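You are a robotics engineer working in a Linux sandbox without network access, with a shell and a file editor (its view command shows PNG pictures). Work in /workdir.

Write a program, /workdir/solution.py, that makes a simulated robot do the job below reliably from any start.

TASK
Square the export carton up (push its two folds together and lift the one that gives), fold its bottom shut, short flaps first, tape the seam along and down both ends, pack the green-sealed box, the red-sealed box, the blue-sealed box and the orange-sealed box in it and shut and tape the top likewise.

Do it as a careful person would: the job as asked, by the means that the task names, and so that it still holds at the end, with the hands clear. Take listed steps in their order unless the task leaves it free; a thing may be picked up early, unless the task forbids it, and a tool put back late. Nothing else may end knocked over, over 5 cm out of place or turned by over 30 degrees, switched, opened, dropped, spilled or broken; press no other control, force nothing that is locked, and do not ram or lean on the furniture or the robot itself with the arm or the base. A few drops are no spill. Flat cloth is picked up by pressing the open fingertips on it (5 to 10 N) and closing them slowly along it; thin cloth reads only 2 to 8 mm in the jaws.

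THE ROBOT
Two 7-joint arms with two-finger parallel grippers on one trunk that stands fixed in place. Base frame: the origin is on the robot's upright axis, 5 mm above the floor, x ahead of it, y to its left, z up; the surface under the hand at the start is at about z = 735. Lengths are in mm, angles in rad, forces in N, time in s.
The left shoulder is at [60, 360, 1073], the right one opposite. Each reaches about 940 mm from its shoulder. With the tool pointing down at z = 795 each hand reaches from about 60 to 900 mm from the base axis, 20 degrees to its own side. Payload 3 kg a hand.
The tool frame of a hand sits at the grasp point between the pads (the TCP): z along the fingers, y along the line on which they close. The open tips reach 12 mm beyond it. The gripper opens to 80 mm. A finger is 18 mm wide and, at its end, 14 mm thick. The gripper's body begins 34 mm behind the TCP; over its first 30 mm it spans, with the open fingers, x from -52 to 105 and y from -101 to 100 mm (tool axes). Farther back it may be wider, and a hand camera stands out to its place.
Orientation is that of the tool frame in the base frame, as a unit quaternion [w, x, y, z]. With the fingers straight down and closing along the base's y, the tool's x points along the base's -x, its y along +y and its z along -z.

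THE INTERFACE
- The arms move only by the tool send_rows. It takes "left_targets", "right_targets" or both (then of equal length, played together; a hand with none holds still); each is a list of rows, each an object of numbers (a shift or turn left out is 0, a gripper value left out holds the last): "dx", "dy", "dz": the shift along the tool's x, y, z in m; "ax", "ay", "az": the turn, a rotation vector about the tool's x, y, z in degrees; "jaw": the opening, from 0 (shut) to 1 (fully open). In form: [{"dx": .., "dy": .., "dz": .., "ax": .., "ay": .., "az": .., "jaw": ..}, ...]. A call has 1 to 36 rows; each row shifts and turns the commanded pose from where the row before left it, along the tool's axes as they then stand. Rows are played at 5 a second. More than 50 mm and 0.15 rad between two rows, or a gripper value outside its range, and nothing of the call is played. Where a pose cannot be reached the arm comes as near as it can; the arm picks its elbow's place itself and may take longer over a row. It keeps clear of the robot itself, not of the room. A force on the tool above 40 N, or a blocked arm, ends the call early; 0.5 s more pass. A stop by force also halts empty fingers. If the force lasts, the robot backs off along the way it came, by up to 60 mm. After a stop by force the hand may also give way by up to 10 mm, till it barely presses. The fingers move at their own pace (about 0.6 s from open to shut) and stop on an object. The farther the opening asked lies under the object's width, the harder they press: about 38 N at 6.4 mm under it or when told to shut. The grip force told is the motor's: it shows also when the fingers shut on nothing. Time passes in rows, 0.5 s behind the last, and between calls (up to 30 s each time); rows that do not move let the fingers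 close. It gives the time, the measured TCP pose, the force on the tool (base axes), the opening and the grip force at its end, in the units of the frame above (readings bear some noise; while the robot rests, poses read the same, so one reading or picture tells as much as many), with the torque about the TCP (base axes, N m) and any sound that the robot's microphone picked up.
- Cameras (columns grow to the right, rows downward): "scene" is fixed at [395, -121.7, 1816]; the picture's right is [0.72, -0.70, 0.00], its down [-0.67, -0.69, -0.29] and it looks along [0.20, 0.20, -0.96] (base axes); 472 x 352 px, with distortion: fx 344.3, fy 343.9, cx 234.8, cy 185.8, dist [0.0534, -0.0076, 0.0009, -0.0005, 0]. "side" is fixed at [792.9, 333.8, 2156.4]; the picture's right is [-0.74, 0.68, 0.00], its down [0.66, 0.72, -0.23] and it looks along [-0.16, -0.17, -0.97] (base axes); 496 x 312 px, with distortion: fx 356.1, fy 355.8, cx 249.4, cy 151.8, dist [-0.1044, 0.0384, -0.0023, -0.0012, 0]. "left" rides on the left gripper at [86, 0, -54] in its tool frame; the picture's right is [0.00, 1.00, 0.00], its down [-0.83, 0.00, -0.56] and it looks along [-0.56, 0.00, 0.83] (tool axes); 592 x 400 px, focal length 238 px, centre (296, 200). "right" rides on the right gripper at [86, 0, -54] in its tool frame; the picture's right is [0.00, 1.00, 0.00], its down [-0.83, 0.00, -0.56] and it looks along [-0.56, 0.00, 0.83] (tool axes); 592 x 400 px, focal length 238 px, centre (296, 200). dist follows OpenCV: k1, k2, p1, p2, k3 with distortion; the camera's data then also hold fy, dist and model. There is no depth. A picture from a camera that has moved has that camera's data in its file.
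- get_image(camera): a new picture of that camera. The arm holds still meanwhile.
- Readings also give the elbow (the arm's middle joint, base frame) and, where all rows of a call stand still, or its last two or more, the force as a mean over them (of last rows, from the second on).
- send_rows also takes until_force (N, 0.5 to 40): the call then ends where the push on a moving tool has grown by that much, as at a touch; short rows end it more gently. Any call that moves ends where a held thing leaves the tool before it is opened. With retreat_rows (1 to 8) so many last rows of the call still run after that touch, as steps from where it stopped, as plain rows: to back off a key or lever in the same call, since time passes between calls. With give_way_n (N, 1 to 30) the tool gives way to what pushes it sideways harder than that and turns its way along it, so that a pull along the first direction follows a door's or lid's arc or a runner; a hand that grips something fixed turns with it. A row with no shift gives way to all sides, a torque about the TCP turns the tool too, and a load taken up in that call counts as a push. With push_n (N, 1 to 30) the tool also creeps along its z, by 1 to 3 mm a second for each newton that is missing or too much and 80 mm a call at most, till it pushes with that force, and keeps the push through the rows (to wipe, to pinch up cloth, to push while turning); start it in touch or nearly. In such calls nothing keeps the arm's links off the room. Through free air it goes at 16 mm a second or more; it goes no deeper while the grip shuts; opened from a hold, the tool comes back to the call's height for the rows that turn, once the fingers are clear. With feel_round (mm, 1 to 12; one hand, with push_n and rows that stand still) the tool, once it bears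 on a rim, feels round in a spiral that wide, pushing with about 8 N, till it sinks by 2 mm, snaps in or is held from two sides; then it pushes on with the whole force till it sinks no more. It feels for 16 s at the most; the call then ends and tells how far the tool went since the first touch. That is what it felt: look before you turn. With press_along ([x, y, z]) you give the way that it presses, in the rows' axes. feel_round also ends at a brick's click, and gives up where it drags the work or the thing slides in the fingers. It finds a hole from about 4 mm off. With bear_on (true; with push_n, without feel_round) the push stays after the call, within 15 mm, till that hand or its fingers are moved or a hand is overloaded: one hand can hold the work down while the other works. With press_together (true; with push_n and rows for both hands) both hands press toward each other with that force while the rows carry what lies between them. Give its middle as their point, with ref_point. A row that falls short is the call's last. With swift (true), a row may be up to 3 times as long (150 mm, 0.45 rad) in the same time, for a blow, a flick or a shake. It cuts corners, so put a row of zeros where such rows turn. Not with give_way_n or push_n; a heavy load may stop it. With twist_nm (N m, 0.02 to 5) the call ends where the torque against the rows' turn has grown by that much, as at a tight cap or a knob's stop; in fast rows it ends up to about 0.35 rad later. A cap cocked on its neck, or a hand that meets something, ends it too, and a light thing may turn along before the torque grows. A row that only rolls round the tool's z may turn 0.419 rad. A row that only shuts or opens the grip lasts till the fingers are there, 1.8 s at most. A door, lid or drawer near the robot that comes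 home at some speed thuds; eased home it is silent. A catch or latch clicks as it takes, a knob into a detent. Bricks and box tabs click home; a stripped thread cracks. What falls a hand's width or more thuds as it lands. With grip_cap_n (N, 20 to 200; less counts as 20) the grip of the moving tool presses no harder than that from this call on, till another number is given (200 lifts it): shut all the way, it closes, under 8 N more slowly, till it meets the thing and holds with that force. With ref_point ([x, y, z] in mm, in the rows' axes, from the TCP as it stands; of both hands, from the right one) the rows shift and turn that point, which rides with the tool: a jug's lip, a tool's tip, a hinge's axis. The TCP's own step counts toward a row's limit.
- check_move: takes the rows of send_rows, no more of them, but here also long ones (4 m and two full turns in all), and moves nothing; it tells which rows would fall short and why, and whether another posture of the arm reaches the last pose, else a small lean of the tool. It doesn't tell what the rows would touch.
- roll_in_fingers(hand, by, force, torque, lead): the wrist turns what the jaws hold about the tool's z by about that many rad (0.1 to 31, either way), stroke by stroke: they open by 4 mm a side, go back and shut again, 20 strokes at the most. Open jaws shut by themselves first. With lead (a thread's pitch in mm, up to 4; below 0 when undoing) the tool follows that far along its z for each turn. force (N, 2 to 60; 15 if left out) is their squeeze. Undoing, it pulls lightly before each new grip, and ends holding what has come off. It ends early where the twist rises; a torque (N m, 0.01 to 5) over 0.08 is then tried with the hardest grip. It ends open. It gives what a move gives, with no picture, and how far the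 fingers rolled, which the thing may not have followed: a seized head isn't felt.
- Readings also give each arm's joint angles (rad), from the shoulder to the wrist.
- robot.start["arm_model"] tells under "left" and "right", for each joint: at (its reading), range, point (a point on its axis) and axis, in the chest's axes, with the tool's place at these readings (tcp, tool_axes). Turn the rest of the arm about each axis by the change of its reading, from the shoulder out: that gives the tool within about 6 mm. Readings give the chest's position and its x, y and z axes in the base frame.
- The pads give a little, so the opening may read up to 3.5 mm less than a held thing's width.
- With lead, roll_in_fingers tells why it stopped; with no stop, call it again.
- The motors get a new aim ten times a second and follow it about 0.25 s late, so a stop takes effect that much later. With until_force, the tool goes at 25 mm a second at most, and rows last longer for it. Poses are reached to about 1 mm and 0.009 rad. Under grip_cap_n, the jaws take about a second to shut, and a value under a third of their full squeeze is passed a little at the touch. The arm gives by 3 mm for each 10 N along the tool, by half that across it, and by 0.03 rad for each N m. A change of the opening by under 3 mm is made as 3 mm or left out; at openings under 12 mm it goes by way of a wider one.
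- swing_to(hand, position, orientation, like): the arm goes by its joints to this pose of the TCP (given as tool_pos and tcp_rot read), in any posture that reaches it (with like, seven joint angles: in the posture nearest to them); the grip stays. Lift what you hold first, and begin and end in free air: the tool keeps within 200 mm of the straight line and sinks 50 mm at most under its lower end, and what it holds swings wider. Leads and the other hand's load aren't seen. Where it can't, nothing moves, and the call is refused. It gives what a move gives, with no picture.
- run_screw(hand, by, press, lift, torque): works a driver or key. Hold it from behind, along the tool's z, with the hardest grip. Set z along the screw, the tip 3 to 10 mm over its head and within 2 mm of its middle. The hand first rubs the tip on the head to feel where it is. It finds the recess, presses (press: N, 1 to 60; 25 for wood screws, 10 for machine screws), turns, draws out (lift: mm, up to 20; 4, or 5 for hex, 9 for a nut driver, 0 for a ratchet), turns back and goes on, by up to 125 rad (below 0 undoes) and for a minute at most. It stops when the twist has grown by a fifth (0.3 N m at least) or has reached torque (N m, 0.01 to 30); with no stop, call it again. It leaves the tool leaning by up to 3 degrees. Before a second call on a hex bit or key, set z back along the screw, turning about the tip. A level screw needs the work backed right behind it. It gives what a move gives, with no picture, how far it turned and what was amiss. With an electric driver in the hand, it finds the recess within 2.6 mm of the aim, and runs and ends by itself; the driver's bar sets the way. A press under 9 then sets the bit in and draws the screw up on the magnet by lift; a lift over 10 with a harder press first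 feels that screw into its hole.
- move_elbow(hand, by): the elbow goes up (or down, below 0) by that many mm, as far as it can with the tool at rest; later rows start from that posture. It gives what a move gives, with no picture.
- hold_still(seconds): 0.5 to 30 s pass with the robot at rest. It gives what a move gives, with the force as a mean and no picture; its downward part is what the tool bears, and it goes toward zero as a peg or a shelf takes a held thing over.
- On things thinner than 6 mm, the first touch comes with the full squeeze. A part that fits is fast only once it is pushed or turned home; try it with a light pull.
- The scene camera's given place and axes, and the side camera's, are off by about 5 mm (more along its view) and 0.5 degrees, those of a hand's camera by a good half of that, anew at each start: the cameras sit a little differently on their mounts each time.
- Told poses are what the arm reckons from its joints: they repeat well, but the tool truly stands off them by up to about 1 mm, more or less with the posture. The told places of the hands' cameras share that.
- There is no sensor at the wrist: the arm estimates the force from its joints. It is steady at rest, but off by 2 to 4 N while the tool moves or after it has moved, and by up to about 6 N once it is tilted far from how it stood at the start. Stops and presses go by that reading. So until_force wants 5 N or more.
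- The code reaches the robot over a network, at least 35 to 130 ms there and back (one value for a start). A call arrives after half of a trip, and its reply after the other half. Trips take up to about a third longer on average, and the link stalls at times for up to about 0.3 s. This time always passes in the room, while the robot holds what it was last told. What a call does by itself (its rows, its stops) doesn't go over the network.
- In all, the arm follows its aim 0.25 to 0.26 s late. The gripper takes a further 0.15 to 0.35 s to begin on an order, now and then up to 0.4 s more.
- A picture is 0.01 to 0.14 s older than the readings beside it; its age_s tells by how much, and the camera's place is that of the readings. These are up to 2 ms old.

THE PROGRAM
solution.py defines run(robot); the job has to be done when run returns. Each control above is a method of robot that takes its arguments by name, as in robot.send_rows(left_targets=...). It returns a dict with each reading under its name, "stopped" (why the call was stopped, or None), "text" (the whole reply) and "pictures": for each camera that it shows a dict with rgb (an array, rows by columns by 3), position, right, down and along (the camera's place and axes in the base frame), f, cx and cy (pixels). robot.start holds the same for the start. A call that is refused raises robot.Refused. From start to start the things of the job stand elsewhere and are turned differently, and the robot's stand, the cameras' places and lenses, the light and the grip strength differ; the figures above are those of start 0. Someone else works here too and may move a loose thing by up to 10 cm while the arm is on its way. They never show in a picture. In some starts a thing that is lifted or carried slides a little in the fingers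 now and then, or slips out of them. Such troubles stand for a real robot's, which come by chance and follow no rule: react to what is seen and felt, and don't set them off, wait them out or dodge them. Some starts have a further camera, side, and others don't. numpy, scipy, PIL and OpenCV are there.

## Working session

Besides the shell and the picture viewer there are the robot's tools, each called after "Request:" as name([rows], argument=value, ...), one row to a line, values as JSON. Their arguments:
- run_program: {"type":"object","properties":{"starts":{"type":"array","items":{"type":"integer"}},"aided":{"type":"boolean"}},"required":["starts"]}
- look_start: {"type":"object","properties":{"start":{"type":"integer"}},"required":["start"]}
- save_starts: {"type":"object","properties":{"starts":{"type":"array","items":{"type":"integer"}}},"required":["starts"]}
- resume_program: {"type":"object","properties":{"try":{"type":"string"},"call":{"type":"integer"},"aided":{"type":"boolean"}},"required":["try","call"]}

Start 0 reads:
time_s: 0.0
left_tool_pos: [621.6, 254.2, 1035.9]
left_tcp_rot: [0.0, 0.0, 1.0, 0.0]
left_force: [0.0, 0.0, 0.1]
left_torque: [0.01, 0.01, 0.0]
left_gripper_width: 80.0
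left_grip_force: 0.1
left_joint angles: [0.124, 0.105, 0.065, 2.032, -0.007, 1.007, 0.192]
left_elbow: [173.0, 340.9, 1378.8]
right_tool_pos: [606.2, -298.5, 1037.0]
right_tcp_rot: [0.0, 0.0, 1.0, 0.0]
right_force: [0.0, 0.2, 0.1]
right_torque: [0.0, 0.0, 0.0]
right_gripper_width: 80.0
right_grip_force: 0.1
right_joint angles: [0.08, 0.04, 0.033, 2.112, -0.002, 0.99, 0.113]
right_elbow: [153.9, -349.8, 1385.0]
chest position: [-0.1, -0.1, 1073.0]
chest axes: [[1.0, -0.0002, 0.0], [0.0002, 1.0, 0.0], [0.0, 0.0, 1.0]]
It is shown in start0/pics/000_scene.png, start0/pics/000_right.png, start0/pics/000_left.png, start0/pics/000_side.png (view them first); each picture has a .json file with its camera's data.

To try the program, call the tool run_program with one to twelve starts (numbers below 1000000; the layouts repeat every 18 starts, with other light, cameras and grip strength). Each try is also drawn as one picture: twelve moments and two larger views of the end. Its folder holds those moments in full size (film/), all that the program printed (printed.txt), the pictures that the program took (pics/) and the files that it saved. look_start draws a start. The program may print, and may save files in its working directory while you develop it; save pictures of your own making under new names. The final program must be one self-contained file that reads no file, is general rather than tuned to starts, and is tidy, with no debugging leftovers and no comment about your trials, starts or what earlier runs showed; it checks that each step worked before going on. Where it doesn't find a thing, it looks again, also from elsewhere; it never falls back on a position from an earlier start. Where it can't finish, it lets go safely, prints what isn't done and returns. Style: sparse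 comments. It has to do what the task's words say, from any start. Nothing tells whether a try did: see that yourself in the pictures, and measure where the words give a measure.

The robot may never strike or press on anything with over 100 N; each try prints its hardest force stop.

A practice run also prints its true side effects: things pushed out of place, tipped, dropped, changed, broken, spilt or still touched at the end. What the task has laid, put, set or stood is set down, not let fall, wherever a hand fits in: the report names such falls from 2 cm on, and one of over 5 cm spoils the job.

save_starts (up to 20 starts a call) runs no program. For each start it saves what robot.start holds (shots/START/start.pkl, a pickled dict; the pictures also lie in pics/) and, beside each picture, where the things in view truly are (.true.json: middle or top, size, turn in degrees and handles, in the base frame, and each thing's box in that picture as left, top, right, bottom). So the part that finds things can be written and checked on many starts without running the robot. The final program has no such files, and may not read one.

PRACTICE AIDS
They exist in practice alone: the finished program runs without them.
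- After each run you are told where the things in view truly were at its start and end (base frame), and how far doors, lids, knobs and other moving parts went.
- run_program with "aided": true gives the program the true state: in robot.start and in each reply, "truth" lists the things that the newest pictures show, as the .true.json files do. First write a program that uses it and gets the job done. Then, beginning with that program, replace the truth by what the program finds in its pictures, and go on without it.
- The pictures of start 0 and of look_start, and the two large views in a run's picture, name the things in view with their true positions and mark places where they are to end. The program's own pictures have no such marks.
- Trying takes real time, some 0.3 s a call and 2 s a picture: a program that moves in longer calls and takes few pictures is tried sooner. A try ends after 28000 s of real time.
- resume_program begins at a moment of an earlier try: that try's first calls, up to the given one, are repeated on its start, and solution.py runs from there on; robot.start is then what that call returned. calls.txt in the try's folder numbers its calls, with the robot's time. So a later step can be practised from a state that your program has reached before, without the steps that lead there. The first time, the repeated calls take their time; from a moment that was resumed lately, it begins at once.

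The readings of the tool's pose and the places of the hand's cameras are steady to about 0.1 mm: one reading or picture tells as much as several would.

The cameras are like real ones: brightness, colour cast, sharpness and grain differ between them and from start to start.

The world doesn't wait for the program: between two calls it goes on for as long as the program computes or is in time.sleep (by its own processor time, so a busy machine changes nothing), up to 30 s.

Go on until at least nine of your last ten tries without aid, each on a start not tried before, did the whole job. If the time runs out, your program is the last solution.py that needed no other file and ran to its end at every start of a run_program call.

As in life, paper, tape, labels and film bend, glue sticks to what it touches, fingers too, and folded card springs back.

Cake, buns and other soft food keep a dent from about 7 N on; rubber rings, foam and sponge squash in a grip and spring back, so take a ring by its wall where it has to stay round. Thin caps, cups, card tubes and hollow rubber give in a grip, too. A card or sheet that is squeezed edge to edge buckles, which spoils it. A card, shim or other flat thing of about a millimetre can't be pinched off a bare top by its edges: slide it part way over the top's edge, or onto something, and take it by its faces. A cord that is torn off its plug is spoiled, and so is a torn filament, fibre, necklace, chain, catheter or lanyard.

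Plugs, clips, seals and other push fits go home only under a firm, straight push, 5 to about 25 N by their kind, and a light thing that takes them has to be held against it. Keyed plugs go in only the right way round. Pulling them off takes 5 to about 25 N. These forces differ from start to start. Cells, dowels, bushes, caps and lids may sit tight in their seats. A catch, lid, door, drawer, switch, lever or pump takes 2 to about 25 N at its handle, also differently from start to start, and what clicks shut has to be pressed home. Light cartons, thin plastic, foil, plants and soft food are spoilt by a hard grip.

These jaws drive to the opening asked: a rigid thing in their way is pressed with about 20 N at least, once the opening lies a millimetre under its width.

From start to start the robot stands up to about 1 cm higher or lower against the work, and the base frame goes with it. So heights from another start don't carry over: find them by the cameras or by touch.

```bash
cd /workdir; ls -laR . | head -50; for f in start0/pics/*.json; do echo $f; cat $f; echo; done; nproc; free -g
```

```text
.:
total 16
drwxr-xr-x  4 agent agent 4096 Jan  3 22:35 .
drwxr-xr-x 22 root  root  4096 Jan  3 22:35 ..
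drwxr-xr-x  2 agent agent 4096 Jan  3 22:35 pics
drwxr-xr-x  3 agent agent 4096 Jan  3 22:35 start0

./pics:
total 8
drwxr-xr-x 2 agent agent 4096 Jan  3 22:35 .
drwxr-xr-x 4 agent agent 4096 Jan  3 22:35 ..

./start0:
total 12
drwxr-xr-x 3 agent agent 4096 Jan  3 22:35 .
drwxr-xr-x 4 agent agent 4096 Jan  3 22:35 ..
drwxr-xr-x 2 agent agent 4096 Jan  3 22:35 pics

./start0/pics:
total 1212
drwxr-xr-x 2 agent agent   4096 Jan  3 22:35 .
drwxr-xr-x 3 agent agent   4096 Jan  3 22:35 ..
-rw-r--r-- 1 agent agent    195 Jan  1  1970 000_left.json
-rw-r--r-- 1 agent agent 389182 Jan  1  1970 000_left.png
-rw-r--r-- 1 agent agent    196 Jan  1  1970 000_right.json
-rw-r--r-- 1 agent agent 309006 Jan  1  1970 000_right.png
-rw-r--r-- 1 agent agent    275 Jan  1  1970 000_scene.json
-rw-r--r-- 1 agent agent 240291 Jan  1  1970 000_scene.png
-rw-r--r-- 1 agent agent    273 Jan  1  1970 000_side.json
-rw-r--r-- 1 agent agent 268217 Jan  1  1970 000_side.png
start0/pics/000_left.json
{"position": [535.4, 253.9, 1089.0], "right": [-0.0009, 1.0, -0.0009], "down": [0.8268, 0.0013, 0.5625], "along": [0.5625, -0.0002, -0.8268], "f": 237.6, "cx": 296.0, "cy": 200.0, "age_s": 0.049}
start0/pics/000_right.json
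{"position": [520.1, -298.8, 1091.7], "right": [-0.0013, 1.0, -0.0009], "down": [0.8263, 0.0016, 0.5632], "along": [0.5632, -0.0001, -0.8263], "f": 237.6, "cx": 296.0, "cy": 200.0, "age_s": 0.029}
start0/pics/000_scene.json
{"position": [395.0, -121.7, 1816.0], "right": [0.7158, -0.6984, 0.0], "down": [-0.6694, -0.686, -0.2852], "along": [0.1991, 0.2041, -0.9585], "f": 344.3, "cx": 234.8, "cy": 185.8, "fy": 343.9, "dist": [0.0534, -0.0076, 0.0009, -0.0005, 0], "model": "radial", "age_s": 0.102}
start0/pics/000_side.json
{"position": [792.9, 333.8, 2156.4], "right": [-0.7369, 0.676, 0.0], "down": [0.6571, 0.7162, -0.235], "along": [-0.1589, -0.1732, -0.972], "f": 356.1, "cx": 249.4, "cy": 151.8, "fy": 355.8, "dist": [-0.1044, 0.0384, -0.0023, -0.0012, 0], "model": "radial", "age_s": 0.087}
2
               total        used        free      shared  buff/cache   available
Mem:               3           0           3           0           0           3
Swap:              0           0           0
```

View /workdir/start0/pics/000_scene.png

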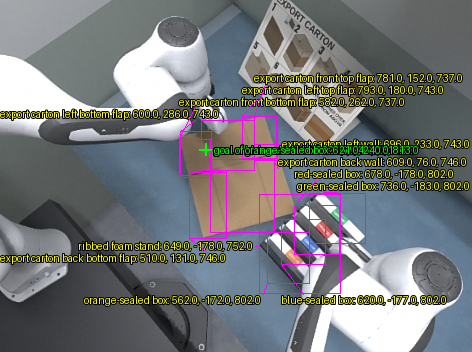

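View /workdir/start0/pics/000_side.png

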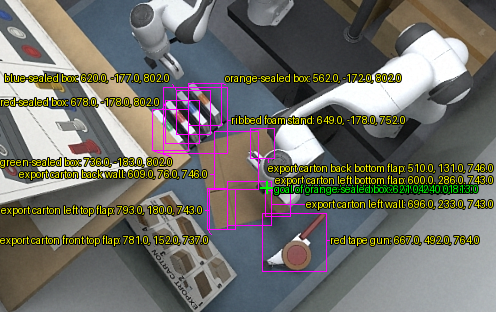

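View /workdir/start0/pics/000_left.png

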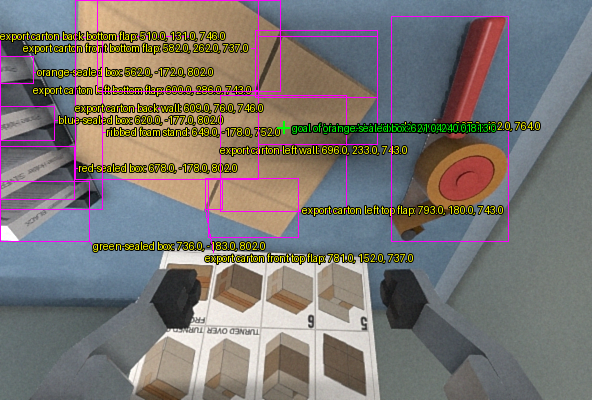

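View /workdir/start0/pics/000_right.png

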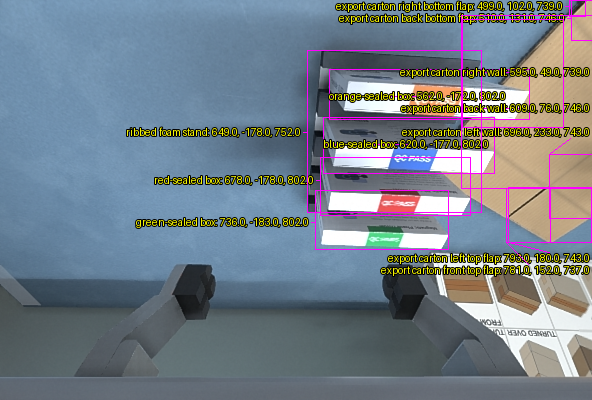

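Request:
save_starts(starts=[0,1,2,3,4,5,6,7,8,9,10,11,12,13,14,15,16,17])

```text
shots/0: start.pkl, pics/000_scene.true.json, pics/000_right.true.json, pics/000_left.true.json, pics/000_side.true.json
shots/1: start.pkl, pics/000_scene.true.json, pics/000_right.true.json, pics/000_left.true.json, pics/000_side.true.json
shots/2: start.pkl, pics/000_scene.true.json, pics/000_right.true.json, pics/000_left.true.json, pics/000_side.true.json
shots/3: start.pkl, pics/000_scene.true.json, pics/000_right.true.json, pics/000_left.true.json, pics/000_side.true.json
shots/4: start.pkl, pics/000_scene.true.json, pics/000_right.true.json, pics/000_left.true.json, pics/000_side.true.json
shots/5: start.pkl, pics/000_scene.true.json, pics/000_right.true.json, pics/000_left.true.json, pics/000_side.true.json
shots/6: start.pkl, pics/000_scene.true.json, pics/000_right.true.json, pics/000_left.true.json, pics/000_side.true.json
shots/7: start.pkl, pics/000_scene.true.json, pics/000_right.true.json, pics/000_left.true.json, pics/000_side.true.json
shots/8: start.pkl, pics/000_scene.true.json, pics/000_right.true.json, pics/000_left.true.json, pics/000_side.true.json
shots/9: start.pkl, pics/000_scene.true.json, pics/000_right.true.json, pics/000_left.true.json, pics/000_side.true.json
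shots/10: start.pkl, pics/000_scene.true.json, pics/000_right.true.json, pics/000_left.true.json, pics/000_side.true.json
shots/11: start.pkl, pics/000_scene.true.json, pics/000_right.true.json, pics/000_left.true.json, pics/000_side.true.json
shots/12: start.pkl, pics/000_scene.true.json, pics/000_right.true.json, pics/000_left.true.json, pics/000_side.true.json
shots/13: start.pkl, pics/000_scene.true.json, pics/000_right.true.json, pics/000_left.true.json, pics/000_side.true.json
shots/14: start.pkl, pics/000_scene.true.json, pics/000_right.true.json, pics/000_left.true.json, pics/000_side.true.json
shots/15: start.pkl, pics/000_scene.true.json, pics/000_right.true.json, pics/000_left.true.json, pics/000_side.true.json
shots/16: start.pkl, pics/000_scene.true.json, pics/000_right.true.json, pics/000_left.true.json, pics/000_side.true.json
shots/17: start.pkl, pics/000_scene.true.json, pics/000_right.true.json, pics/000_left.true.json, pics/000_side.true.json
```

```bash
cd /workdir; ls -R shots/0; cat shots/0/pics/000_side.true.json; python3 -c "
import pickle
d=pickle.load(open('shots/0/start.pkl','rb'))
for k,v in d.items():
    if k=='pictures':
        for c,p in v.items(): print(c,{a:(b if a!='rgb' else b.shape) for a,b in p.items()})
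    else: print(k,':',v)
"; python3 -V; pip list 2>/dev/null
```

```text
shots/0:
pics
start.pkl

shots/0/pics:
000_left.json
000_left.png
000_left.true.json
000_right.json
000_right.png
000_right.true.json
000_scene.json
000_scene.png
000_scene.true.json
000_side.json
000_side.png
000_side.true.json
{"time_s": 0.0, "things": [{"name": "green-sealed box", "centre": [736.0, -183.0, 802.0], "size": [165.0, 25.0, 126.0], "yaw": 87.0, "tilt": 0, "foot_top_z": [739.0, 865.0], "box": [152, 109, 188, 150]}, {"name": "export carton inside", "top": [621.0, 240.0, 813.0], "size": [198.0, 138.0], "yaw": -119.0}, {"name": "red-sealed box", "centre": [678.0, -178.0, 802.0], "size": [165.0, 25.0, 126.0], "yaw": 87.0, "tilt": 0, "foot_top_z": [739.0, 865.0], "box": [165, 100, 199, 143]}, {"name": "blue-sealed box", "centre": [620.0, -177.0, 802.0], "size": [165.0, 25.0, 126.0], "yaw": 87.0, "tilt": 0, "foot_top_z": [739.0, 865.0], "box": [176, 90, 210, 134]}, {"name": "orange-sealed box", "centre": [562.0, -172.0, 802.0], "size": [165.0, 25.0, 126.0], "yaw": 87.0, "tilt": 0, "foot_top_z": [739.0, 865.0], "box": [188, 83, 221, 125]}, {"name": "export carton left bottom flap", "centre": [600.0, 286.0, 743.0], "handles": [[562.0, 280.0, 744.0]], "moves": "turns", "axis": [-0.48, -0.88, 0.03], "pivot": [633.0, 268.0, 743.0], "now": 0.0, "shut_open": [90.0, 0.0], "box": [265, 190, 290, 216]}, {"name": "export carton front bottom flap", "centre": [582.0, 262.0, 737.0], "handles": [[572.0, 306.0, 737.0]], "moves": "turns", "axis": [0.48, 0.88, 0.0], "pivot": [616.0, 243.0, 737.0], "now": 0.0, "shut_open": [90.0, 0.0]}, {"name": "export carton left wall", "centre": [696.0, 233.0, 743.0], "moves": "turns", "axis": [-0.88, 0.48, 0.0], "pivot": [660.0, 168.0, 744.0], "now": 2.0, "shut_open": [90.0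, 0.0], "box": [227, 181, 271, 225]}, {"name": "ribbed foam stand", "centre": [649.0, -178.0, 752.0], "size": [190.0, 236.0, 34.0], "yaw": 87.0, "tilt": 0, "foot_top_z": [735.0, 769.0], "box": [163, 87, 227, 153]}, {"name": "export carton back bottom flap", "centre": [510.0, 131.0, 746.0], "handles": [[467.0, 115.0, 746.0]], "moves": "turns", "axis": [-0.48, -0.88, 0.0], "pivot": [543.0, 112.0, 746.0], "now": 0.0, "shut_open": [90.0, 0.0], "box": [250, 128, 274, 158]}, {"name": "export carton back wall", "centre": [609.0, 76.0, 746.0], "moves": "turns", "axis": [-0.88, 0.48, 0.0], "pivot": [559.0, -16.0, 744.0], "now": 178.0, "shut_open": [90.0, 0.0], "box": [214, 131, 258, 189]}, {"name": "export carton left top flap", "centre": [793.0, 180.0, 743.0], "handles": [[819.0, 166.0, 743.0]], "moves": "turns", "axis": [0.48, 0.88, -0.03], "pivot": [759.0, 199.0, 743.0], "now": 0.0, "shut_open": [90.0, 0.0], "box": [209, 189, 235, 229]}, {"name": "export carton front top flap", "centre": [781.0, 152.0, 737.0], "handles": [[808.0, 138.0, 737.0]], "moves": "turns", "axis": [-0.48, -0.88, 0.0], "pivot": [748.0, 170.0, 737.0], "now": 0.0, "shut_open": [90.0, 0.0], "box": [207, 188, 227, 229]}, {"name": "export carton right bottom flap", "centre": [499.0, 102.0, 739.0], "handles": [[484.0, 138.0, 739.0]], "moves": "turns", "axis": [0.48, 0.88, -0.03], "pivot": [532.0, 84.0, 739.0], "now": -0.0, "shut_open": [90.0, 0.0]}, {"name": "export carton right wall", "centre": [595.0, 49.0, 739.0], "moves": "turns", "axis": [-0.88, 0.48, 0.0], "pivot": [631.0, 115.0, 738.0], "now": 2.0, "shut_open": [90.0, 0.0]}, {"name": "red tape gun", "centre": [667.0, 492.0, 764.0], "size": [307.0, 125.0, 58.0], "yaw": 3.0, "tilt": 0, "foot_top_z": [735.0, 793.0], "handles": [[574.0, 470.0, 764.0]], "box":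 [262, 213, 326, 271]}]}stopped : None
text : time_s: 0.0
left_tool_pos: [621.6, 254.2, 1035.9]
left_tcp_rot: [0.0, 0.0, 1.0, 0.0]
left_force: [0.0, 0.0, 0.1]
left_torque: [0.01, 0.01, 0.0]
left_gripper_width: 80.0
left_grip_force: 0.1
left_joint angles: [0.124, 0.105, 0.065, 2.032, -0.007, 1.007, 0.192]
left_elbow: [173.0, 340.9, 1378.8]
right_tool_pos: [606.2, -298.5, 1037.0]
right_tcp_rot: [0.0, 0.0, 1.0, 0.0]
right_force: [0.0, 0.2, 0.1]
right_torque: [0.0, 0.0, 0.0]
right_gripper_width: 80.0
right_grip_force: 0.1
right_joint angles: [0.08, 0.04, 0.033, 2.112, -0.002, 0.99, 0.113]
right_elbow: [153.9, -349.8, 1385.0]
chest position: [-0.1, -0.1, 1073.0]
chest axes: [[1.0, -0.0002, 0.0], [0.0002, 1.0, 0.0], [0.0, 0.0, 1.0]]
time_s : 0.0
left_tool_pos : [621.6, 254.2, 1035.9]
left_tcp_rot : [0.0, 0.0, 1.0, 0.0]
left_force : [0.0, 0.0, 0.1]
left_torque : [0.01, 0.01, 0.0]
left_gripper_width : 80.0
left_grip_force : 0.1
left_joint angles : [0.124, 0.105, 0.065, 2.032, -0.007, 1.007, 0.192]
left_elbow : [173.0, 340.9, 1378.8]
right_tool_pos : [606.2, -298.5, 1037.0]
right_tcp_rot : [0.0, 0.0, 1.0, 0.0]
right_force : [0.0, 0.2, 0.1]
right_torque : [0.0, 0.0, 0.0]
right_gripper_width : 80.0
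right_grip_force : 0.1
right_joint angles : [0.08, 0.04, 0.033, 2.112, -0.002, 0.99, 0.113]
right_elbow : [153.9, -349.8, 1385.0]
chest position : [-0.1, -0.1, 1073.0]
chest axes : [[1.0, -0.0002, 0.0], [0.0002, 1.0, 0.0], [0.0, 0.0, 1.0]]
scene {'position': array([ 395. , -121.7, 1816. ]), 'right': array([ 0.7158, -0.6984,  0.    ]), 'down': array([-0.6694, -0.686 , -0.2852]), 'along': array([ 0.1991,  0.2041, -0.9585]), 'f': 344.3, 'cx': 234.8, 'cy': 185.8, 'fy': 343.9, 'dist': array([ 0.0534, -0.0076,  0.0009, -0.0005,  0.    ]), 'model': 'radial', 'age_s': 0.102, 'rgb': (352, 472, 3)}
right {'position': array([ 520.1, -298.8, 1091.7]), 'right': array([-1.3e-03,  1.0e+00, -9.0e-04]), 'down': array([0.8263, 0.0016, 0.5632]), 'along': array([ 5.632e-01, -1.000e-04, -8.263e-01]), 'f': 237.6, 'cx': 296.0, 'cy': 200.0, 'age_s': 0.029, 'rgb': (400, 592, 3)}
left {'position': array([ 535.4,  253.9, 1089. ]), 'right': array([-9.e-04,  1.e+00, -9.e-04]), 'down': array([0.8268, 0.0013, 0.5625]), 'along': array([ 5.625e-01, -2.000e-04, -8.268e-01]), 'f': 237.6, 'cx': 296.0, 'cy': 200.0, 'age_s': 0.049, 'rgb': (400, 592, 3)}
side {'position': array([ 792.9,  333.8, 2156.4]), 'right': array([-0.7369,  0.676 ,  0.    ]), 'down': array([ 0.6571,  0.7162, -0.235 ]), 'along': array([-0.1589, -0.1732, -0.972 ]), 'f': 356.1, 'cx': 249.4, 'cy': 151.8, 'fy': 355.8, 'dist': array([-0.1044,  0.0384, -0.0023, -0.0012,  0.    ]), 'model': 'radial', 'age_s': 0.087, 'rgb': (312, 496, 3)}
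arm_model : {'left': {'at': [0.12357, 0.1042, 0.06405, 2.03104, -0.00733, 1.00671, 0.19164], 'range': [[-2.86234, 2.86234], [-1.72788, 1.72788], [-2.86234, 2.86234], [0.10472, 3.03687], [-2.86234, 2.86234], [-0.57596, 3.12414], [-3.64774, 2.07694]], 'point': [[60.0, 360.0, 0.0], [60.0, 360.0, 0.0], [92.6, 355.9, 314.3], [173.2, 340.6, 305.7], [535.2, 271.1, 170.0], [535.2, 271.1, 170.0], [621.6, 254.3, 63.0]], 'axis': [[0.0, 0.0, -1.0], [0.1233, 0.9924, 0.0], [-0.1033, 0.0128, -0.9946], [0.1862, 0.9825, -0.0067], [-0.8295, 0.1608, 0.5348], [0.1901, 0.9818, -0.0004], [0.0004, 0.0004, 1.0]], 'slides': [False, False, False, False, False, False, False], 'tcp': [621.5, 254.3, -37.0], 'tool_axes': [[-1.0, -0.0004, 0.0004], [-0.0004, 1.0, -0.0004], [-0.0004, -0.0004, -1.0]]}, 'right': {'at': [0.07959, 0.03979, 0.03299, 2.11167, -0.00192, 0.98943, 0.11327], 'range': [[-2.86234, 2.86234], [-1.72788, 1.72788], [-2.86234, 2.86234], [0.10472, 3.03687], [-2.86234, 2.86234], [-0.57596, 3.12414], [-3.64774, 2.07694]], 'point': [[60.0, -360.0, 0.0], [60.0, -360.0, 0.0], [72.5, -359.0, 315.7], [154.4, -349.7, 312.5], [518.4, -308.4, 170.8], [518.4, -308.4, 170.8], [605.9, -298.4, 63.9]], 'axis': [[0.0, 0.0, 1.0], [-0.0795, 0.9968, 0.0], [0.0396, 0.0032, 0.9992], [-0.1124, 0.9937, 0.0013], [0.8307, 0.0947, -0.5486], [-0.1134, 0.9936, -0.0003], [0.0008, -0.0002, -1.0]], 'slides': [False, False, False, False, False, False, False], 'tcp': [606.0, -298.5, -36.1], 'tool_axes': [[-1.0, -0.0004, -0.0008], [-0.0004, 1.0, -0.0002], [0.0008, -0.0002, -1.0]]}}
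Python 3.13.15
```

```bash
cd /workdir; python3 -c "
import json,glob,pickle
for s in range(18):
    th={}
    for f in glob.glob(f'shots/{s}/pics/*.true.json'):
        for t in json.load(open(f))['things']: th[t['name']]=t
    d=pickle.load(open(f'shots/{s}/start.pkl','rb'))
    print('----',s,d['left_tool_pos'],d['right_tool_pos'],d['chest position'],{c:p['rgb'].shape for c,p in d['pictures'].items()})
    for n in sorted(th):
        t=th[n]
        if 'flap' in n or 'wall' in n: continue
        print('  ',n,t.get('centre',t.get('top')),t.get('size'),t.get('yaw'),t.get('handles',''))
"; python3 -c "
import cv2,scipy,numpy;print(cv2.__version__,scipy.__version__,numpy.__version__)
import matplotlib"; python3 -c "import mujoco"; which gcc g++
```

```text
---- 0 [621.6, 254.2, 1035.9] [606.2, -298.5, 1037.0] [-0.1, -0.1, 1073.0] {'scene': (352, 472, 3), 'right': (400, 592, 3), 'left': (400, 592, 3), 'side': (312, 496, 3)}
   blue-sealed box [620.0, -177.0, 802.0] [165.0, 25.0, 126.0] 87.0 
   export carton inside [621.0, 240.0, 813.0] [198.0, 138.0] -119.0 
   green-sealed box [736.0, -183.0, 802.0] [165.0, 25.0, 126.0] 87.0 
   orange-sealed box [562.0, -172.0, 802.0] [165.0, 25.0, 126.0] 87.0 
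   red tape gun [667.0, 492.0, 764.0] [307.0, 125.0, 58.0] 3.0 [[574.0, 470.0, 764.0]]
   red-sealed box [678.0, -178.0, 802.0] [165.0, 25.0, 126.0] 87.0 
   ribbed foam stand [649.0, -178.0, 752.0] [190.0, 236.0, 34.0] 87.0 
---- 1 [474.8, 324.9, 1109.7] [520.4, -106.2, 1097.9] [-0.0, 0.0, 1072.9] {'scene': (352, 472, 3), 'right': (400, 592, 3), 'left': (400, 592, 3), 'side': (312, 496, 3)}
   blue-sealed box [727.0, -47.0, 799.0] [165.0, 25.0, 126.0] -170.0 
   export carton inside [573.0, 449.0, 811.0] [198.0, 138.0] -114.0 
   green-sealed box [706.0, 67.0, 799.0] [165.0, 25.0, 126.0] -170.0 
   orange-sealed box [735.0, -105.0, 799.0] [165.0, 25.0, 126.0] -170.0 
   red-sealed box [715.0, 10.0, 799.0] [165.0, 25.0, 126.0] -170.0 
   ribbed foam stand [722.0, -19.0, 749.0] [190.0, 236.0, 34.0] -170.0 
---- 2 [604.8, 245.9, 1112.0] [607.9, -278.5, 1064.6] [0.1, 0.1, 1072.9] {'scene': (352, 472, 3), 'right': (400, 592, 3), 'left': (400, 592, 3), 'side': (312, 496, 3)}
   blue-sealed box [495.0, -180.0, 802.0] [165.0, 25.0, 126.0] -74.0 
   export carton inside [536.0, 274.0, 814.0] [198.0, 138.0] -86.0 
   green-sealed box [384.0, -212.0, 802.0] [165.0, 25.0, 126.0] -74.0 
   orange-sealed box [552.0, -166.0, 802.0] [165.0, 25.0, 126.0] -74.0 
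   red-sealed box [440.0, -198.0, 802.0] [165.0, 25.0, 126.0] -74.0 
   ribbed foam stand [468.0, -188.0, 752.0] [190.0, 236.0, 34.0] -74.0 
---- 3 [472.2, 252.3, 1092.6] [502.4, -224.9, 1126.4] [0.2, -0.0, 1073.2] {'scene': (352, 472, 3), 'right': (400, 592, 3), 'left': (400, 592, 3), 'side': (312, 496, 3)}
   blue-sealed box [751.0, -146.0, 815.0] [165.0, 25.0, 126.0] -39.0 
   export carton inside [626.0, 270.0, 827.0] [198.0, 138.0] -102.0 
   green-sealed box [678.0, -236.0, 815.0] [165.0, 25.0, 126.0] -39.0 
   orange-sealed box [789.0, -102.0, 815.0] [165.0, 25.0, 126.0] -39.0 
   red tape gun [629.0, 495.0, 777.0] [307.0, 125.0, 58.0] 15.0 [[543.0, 455.0, 777.0]]
   red-sealed box [716.0, -192.0, 815.0] [165.0, 25.0, 126.0] -39.0 
   ribbed foam stand [732.0, -169.0, 765.0] [190.0, 236.0, 34.0] -39.0 
---- 4 [567.9, 151.3, 1146.1] [565.7, -296.5, 1076.3] [-0.0, 0.0, 1073.0] {'scene': (352, 472, 3), 'right': (400, 592, 3), 'left': (400, 592, 3), 'side': (312, 496, 3)}
   blue-sealed box [636.0, -246.0, 810.0] [165.0, 25.0, 126.0] 34.0 
   export carton inside [524.0, 155.0, 821.0] [198.0, 138.0] -155.0 
   green-sealed box [700.0, -343.0, 810.0] [165.0, 25.0, 126.0] 34.0 
   orange-sealed box [606.0, -197.0, 810.0] [165.0, 25.0, 126.0] 34.0 
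   red-sealed box [670.0, -293.0, 810.0] [165.0, 25.0, 126.0] 34.0 
   ribbed foam stand [652.0, -270.0, 760.0] [190.0, 236.0, 34.0] 34.0 
---- 5 [603.9, 267.4, 1095.1] [524.3, -228.1, 1105.1] [-0.1, -0.0, 1073.0] {'scene': (352, 472, 3), 'right': (400, 592, 3), 'left': (400, 592, 3), 'side': (312, 496, 3)}
   blue-sealed box [578.0, -238.0, 806.0] [165.0, 25.0, 126.0] 147.0 
   export carton inside [571.0, 281.0, 817.0] [198.0, 138.0] -101.0 
   green-sealed box [642.0, -141.0, 806.0] [165.0, 25.0, 126.0] 147.0 
   orange-sealed box [545.0, -285.0, 806.0] [165.0, 25.0, 126.0] 147.0 
   red-sealed box [608.0, -188.0, 806.0] [165.0, 25.0, 126.0] 147.0 
   ribbed foam stand [594.0, -214.0, 756.0] [190.0, 236.0, 34.0] 147.0 
---- 6 [616.8, 264.0, 1120.6] [545.2, -239.1, 1112.5] [-0.1, 0.0, 1072.8] {'scene': (352, 472, 3), 'right': (400, 592, 3), 'left': (400, 592, 3), 'side': (312, 496, 3)}
   blue-sealed box [831.0, -49.0, 811.0] [165.0, 25.0, 126.0] 176.0 
   export carton inside [631.0, 143.0, 822.0] [198.0, 138.0] 177.0 
   green-sealed box [840.0, 66.0, 811.0] [165.0, 25.0, 126.0] 176.0 
   orange-sealed box [825.0, -107.0, 811.0] [165.0, 25.0, 126.0] 176.0 
   red tape gun [819.0, 391.0, 772.0] [307.0, 125.0, 58.0] -1.0 [[725.0, 376.0, 772.0]]
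   red-sealed box [834.0, 9.0, 811.0] [165.0, 25.0, 126.0] 176.0 
---- 7 [499.3, 150.9, 1056.3] [520.0, -386.8, 1149.5] [0.0, -0.1, 1072.9] {'scene': (352, 472, 3), 'right': (400, 592, 3), 'left': (400, 592, 3), 'side': (312, 496, 3)}
   blue-sealed box [571.0, -267.0, 815.0] [165.0, 25.0, 126.0] 103.0 
   export carton inside [646.0, 157.0, 826.0] [198.0, 138.0] 166.0 
   green-sealed box [684.0, -241.0, 815.0] [165.0, 25.0, 126.0] 103.0 
   orange-sealed box [514.0, -277.0, 815.0] [165.0, 25.0, 126.0] 103.0 
   red tape gun [573.0, 388.0, 777.0] [307.0, 125.0, 58.0] 17.0 [[489.0, 344.0, 777.0]]
   red-sealed box [627.0, -252.0, 815.0] [165.0, 25.0, 126.0] 103.0 
   ribbed foam stand [599.0, -260.0, 765.0] [190.0, 236.0, 34.0] 103.0 
---- 8 [548.0, 282.8, 1090.3] [655.7, -224.8, 1096.9] [-0.2, -0.0, 1073.1] {'scene': (352, 472, 3), 'right': (400, 592, 3), 'left': (400, 592, 3), 'side': (312, 496, 3)}
   blue-sealed box [673.0, -197.0, 812.0] [165.0, 25.0, 126.0] 167.0 
   export carton inside [590.0, 284.0, 823.0] [198.0, 138.0] -116.0 
   green-sealed box [700.0, -84.0, 812.0] [165.0, 25.0, 126.0] 167.0 
   orange-sealed box [658.0, -253.0, 812.0] [165.0, 25.0, 126.0] 167.0 
   red-sealed box [684.0, -140.0, 812.0] [165.0, 25.0, 126.0] 167.0 
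   ribbed foam stand [680.0, -169.0, 762.0] [190.0, 236.0, 34.0] 167.0 
---- 9 [558.9, 206.9, 1056.8] [521.9, -179.3, 1076.7] [-0.1, 0.1, 1072.9] {'scene': (352, 472, 3), 'right': (400, 592, 3), 'left': (400, 592, 3), 'side': (312, 496, 3)}
   blue-sealed box [788.0, -200.0, 810.0] [165.0, 25.0, 126.0] -164.0 
   export carton inside [470.0, 300.0, 821.0] [198.0, 138.0] -124.0 
   green-sealed box [757.0, -89.0, 810.0] [165.0, 25.0, 126.0] -164.0 
   orange-sealed box [802.0, -257.0, 810.0] [165.0, 25.0, 126.0] -164.0 
   red-sealed box [770.0, -145.0, 810.0] [165.0, 25.0, 126.0] -164.0 
---- 10 [483.9, 227.0, 1145.1] [543.7, -207.4, 1119.5] [0.0, 0.1, 1073.0] {'scene': (352, 472, 3), 'right': (400, 592, 3), 'left': (400, 592, 3), 'side': (312, 496, 3)}
   blue-sealed box [654.0, -166.0, 803.0] [165.0, 25.0, 126.0] -148.0 
   export carton inside [525.0, 267.0, 814.0] [198.0, 138.0] -149.0 
   green-sealed box [592.0, -68.0, 803.0] [165.0, 25.0, 126.0] -148.0 
   orange-sealed box [683.0, -216.0, 803.0] [165.0, 25.0, 126.0] -148.0 
   red-sealed box [621.0, -118.0, 803.0] [165.0, 25.0, 126.0] -148.0 
   ribbed foam stand [638.0, -142.0, 753.0] [190.0, 236.0, 34.0] -148.0 
---- 11 [554.3, 300.9, 1124.1] [522.4, -130.9, 1097.5] [-0.0, 0.0, 1073.0] {'scene': (352, 472, 3), 'right': (400, 592, 3), 'left': (400, 592, 3), 'side': (312, 496, 3)}
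   blue-sealed box [634.0, -149.0, 807.0] [165.0, 25.0, 126.0] -149.0 
   export carton inside [523.0, 294.0, 818.0] [198.0, 138.0] -87.0 
   green-sealed box [574.0, -50.0, 807.0] [165.0, 25.0, 126.0] -149.0 
   orange-sealed box [662.0, -200.0, 807.0] [165.0, 25.0, 126.0] -149.0 
   red-sealed box [602.0, -100.0, 807.0] [165.0, 25.0, 126.0] -149.0 
   ribbed foam stand [619.0, -124.0, 757.0] [190.0, 236.0, 34.0] -149.0 
---- 12 [541.0, 222.7, 1124.4] [351.3, -662.2, 1069.6] [-0.1, -0.3, 1073.1] {'scene': (352, 472, 3), 'right': (400, 592, 3), 'left': (400, 592, 3), 'side': (312, 496, 3)}
   blue-sealed box [768.0, -207.0, 816.0] [165.0, 25.0, 126.0] 12.0 
   export carton inside [545.0, 274.0, 827.0] [198.0, 138.0] -164.0 
   green-sealed box [792.0, -320.0, 816.0] [165.0, 25.0, 126.0] 12.0 
   orange-sealed box [758.0, -150.0, 816.0] [165.0, 25.0, 126.0] 12.0 
   red-sealed box [782.0, -263.0, 816.0] [165.0, 25.0, 126.0] 12.0 
---- 13 [569.3, 281.4, 1050.7] [538.8, -228.8, 1126.0] [0.0, -0.1, 1073.1] {'scene': (352, 472, 3), 'right': (400, 592, 3), 'left': (400, 592, 3), 'side': (312, 496, 3)}
   blue-sealed box [586.0, -112.0, 800.0] [165.0, 25.0, 126.0] 15.0 
   export carton inside [741.0, 217.0, 811.0] [198.0, 138.0] 178.0 
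   green-sealed box [616.0, -224.0, 800.0] [165.0, 25.0, 126.0] 15.0 
   orange-sealed box [573.0, -56.0, 800.0] [165.0, 25.0, 126.0] 15.0 
   red tape gun [791.0, 467.0, 762.0] [307.0, 125.0, 58.0] 18.0 [[707.0, 422.0, 762.0]]
   red-sealed box [603.0, -168.0, 800.0] [165.0, 25.0, 126.0] 15.0 
   ribbed foam stand [594.0, -140.0, 750.0] [190.0, 236.0, 34.0] 15.0 
---- 14 [659.6, 178.8, 1079.3] [624.7, -296.2, 1039.1] [-0.1, 0.1, 1073.1] {'scene': (352, 472, 3), 'right': (400, 592, 3), 'left': (400, 592, 3), 'side': (312, 496, 3)}
   blue-sealed box [713.0, -201.0, 803.0] [165.0, 25.0, 126.0] -9.0 
   carton leaflet [976.0, 183.0, 869.0] [420.0, 193.0, 265.0] -88.0 
   export carton inside [608.0, 159.0, 815.0] [198.0, 138.0] -160.0 
   green-sealed box [693.0, -316.0, 803.0] [165.0, 25.0, 126.0] -9.0 
   orange-sealed box [724.0, -144.0, 803.0] [165.0, 25.0, 126.0] -9.0 
   red-sealed box [705.0, -259.0, 803.0] [165.0, 25.0, 126.0] -9.0 
   ribbed foam stand [708.0, -230.0, 753.0] [190.0, 236.0, 34.0] -9.0 
---- 15 [639.1, 283.9, 1157.3] [563.2, -335.4, 1076.5] [-0.1, -0.1, 1073.1] {'scene': (352, 472, 3), 'right': (400, 592, 3), 'left': (400, 592, 3), 'side': (312, 496, 3)}
   blue-sealed box [565.0, -268.0, 817.0] [165.0, 25.0, 126.0] 180.0 
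   export carton inside [643.0, 259.0, 828.0] [198.0, 138.0] -138.0 
   green-sealed box [566.0, -152.0, 817.0] [165.0, 25.0, 126.0] 180.0 
   orange-sealed box [562.0, -326.0, 817.0] [165.0, 25.0, 126.0] 180.0 
   red tape gun [762.0, 443.0, 778.0] [307.0, 125.0, 58.0] 3.0 [[670.0, 421.0, 778.0]]
   red-sealed box [563.0, -210.0, 817.0] [165.0, 25.0, 126.0] 180.0 
   ribbed foam stand [565.0, -239.0, 766.0] [190.0, 236.0, 34.0] 180.0 
---- 16 [601.4, 218.9, 1078.7] [541.4, -214.7, 1066.2] [-0.1, -0.0, 1072.9] {'scene': (352, 472, 3), 'right': (400, 592, 3), 'left': (400, 592, 3), 'side': (312, 496, 3)}
   blue-sealed box [681.0, -177.0, 809.0] [165.0, 25.0, 126.0] -71.0 
   export carton inside [631.0, 266.0, 821.0] [198.0, 138.0] -118.0 
   green-sealed box [571.0, -214.0, 809.0] [165.0, 25.0, 126.0] -71.0 
   orange-sealed box [736.0, -160.0, 809.0] [165.0, 25.0, 126.0] -71.0 
   red-sealed box [626.0, -197.0, 809.0] [165.0, 25.0, 126.0] -71.0 
   ribbed foam stand [653.0, -186.0, 759.0] [190.0, 236.0, 34.0] -71.0 
---- 17 [594.5, 176.4, 1105.0] [459.5, -322.8, 1044.1] [0.0, -0.1, 1073.1] {'scene': (352, 472, 3), 'right': (400, 592, 3), 'left': (400, 592, 3), 'side': (312, 496, 3)}
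   blue-sealed box [580.0, -305.0, 799.0] [165.0, 25.0, 126.0] -175.0 
   export carton inside [580.0, 155.0, 810.0] [198.0, 138.0] -153.0 
   green-sealed box [570.0, -189.0, 799.0] [165.0, 25.0, 126.0] -175.0 
   orange-sealed box [583.0, -363.0, 799.0] [165.0, 25.0, 126.0] -175.0 
   red-sealed box [573.0, -247.0, 799.0] [165.0, 25.0, 126.0] -175.0 
   ribbed foam stand [577.0, -276.0, 749.0] [190.0, 236.0, 34.0] -175.0 
4.12.0 1.16.1 2.3.5Traceback (most recent call last):
  File "<string>", line 3, in <module>
    import matplotlib
ModuleNotFoundError: No module named 'matplotlib'
which: no gcc in (/usr/local/sbin:/usr/local/bin:/usr/sbin:/usr/bin:/sbin:/bin)
which: no g++ in (/usr/local/sbin:/usr/local/bin:/usr/sbin:/usr/bin:/sbin:/bin)
```

```bash
cd /workdir; mkdir -p v; cat > mont.py <<'E'
import sys
from PIL import Image
def mont(files,out,cols=3,scale=1.0):
    ims=[Image.open(f).convert('RGB') for f in files]
    ims=[i.resize((int(i.width*scale),int(i.height*scale)),Image.LANCZOS) for i in ims]
    w=max(i.width for i in ims);h=max(i.height for i in ims)
    rows=(len(ims)+cols-1)//cols
    M=Image.new('RGB',(w*cols,h*rows))
    for k,i in enumerate(ims): M.paste(i,((k%cols)*w,(k//cols)*h))
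    M.save(out)
if __name__=='__main__':
    mont(sys.argv[4:],sys.argv[1],int(sys.argv[2]),float(sys.argv[3]))
E
python3 mont.py v/a.png 3 1.2 shots/{0,1,2,3,4,5,6,7,8}/pics/000_scene.png; python3 mont.py v/b.png 2 1.7 shots/0/pics/*.png
```

```text
(no output)
```

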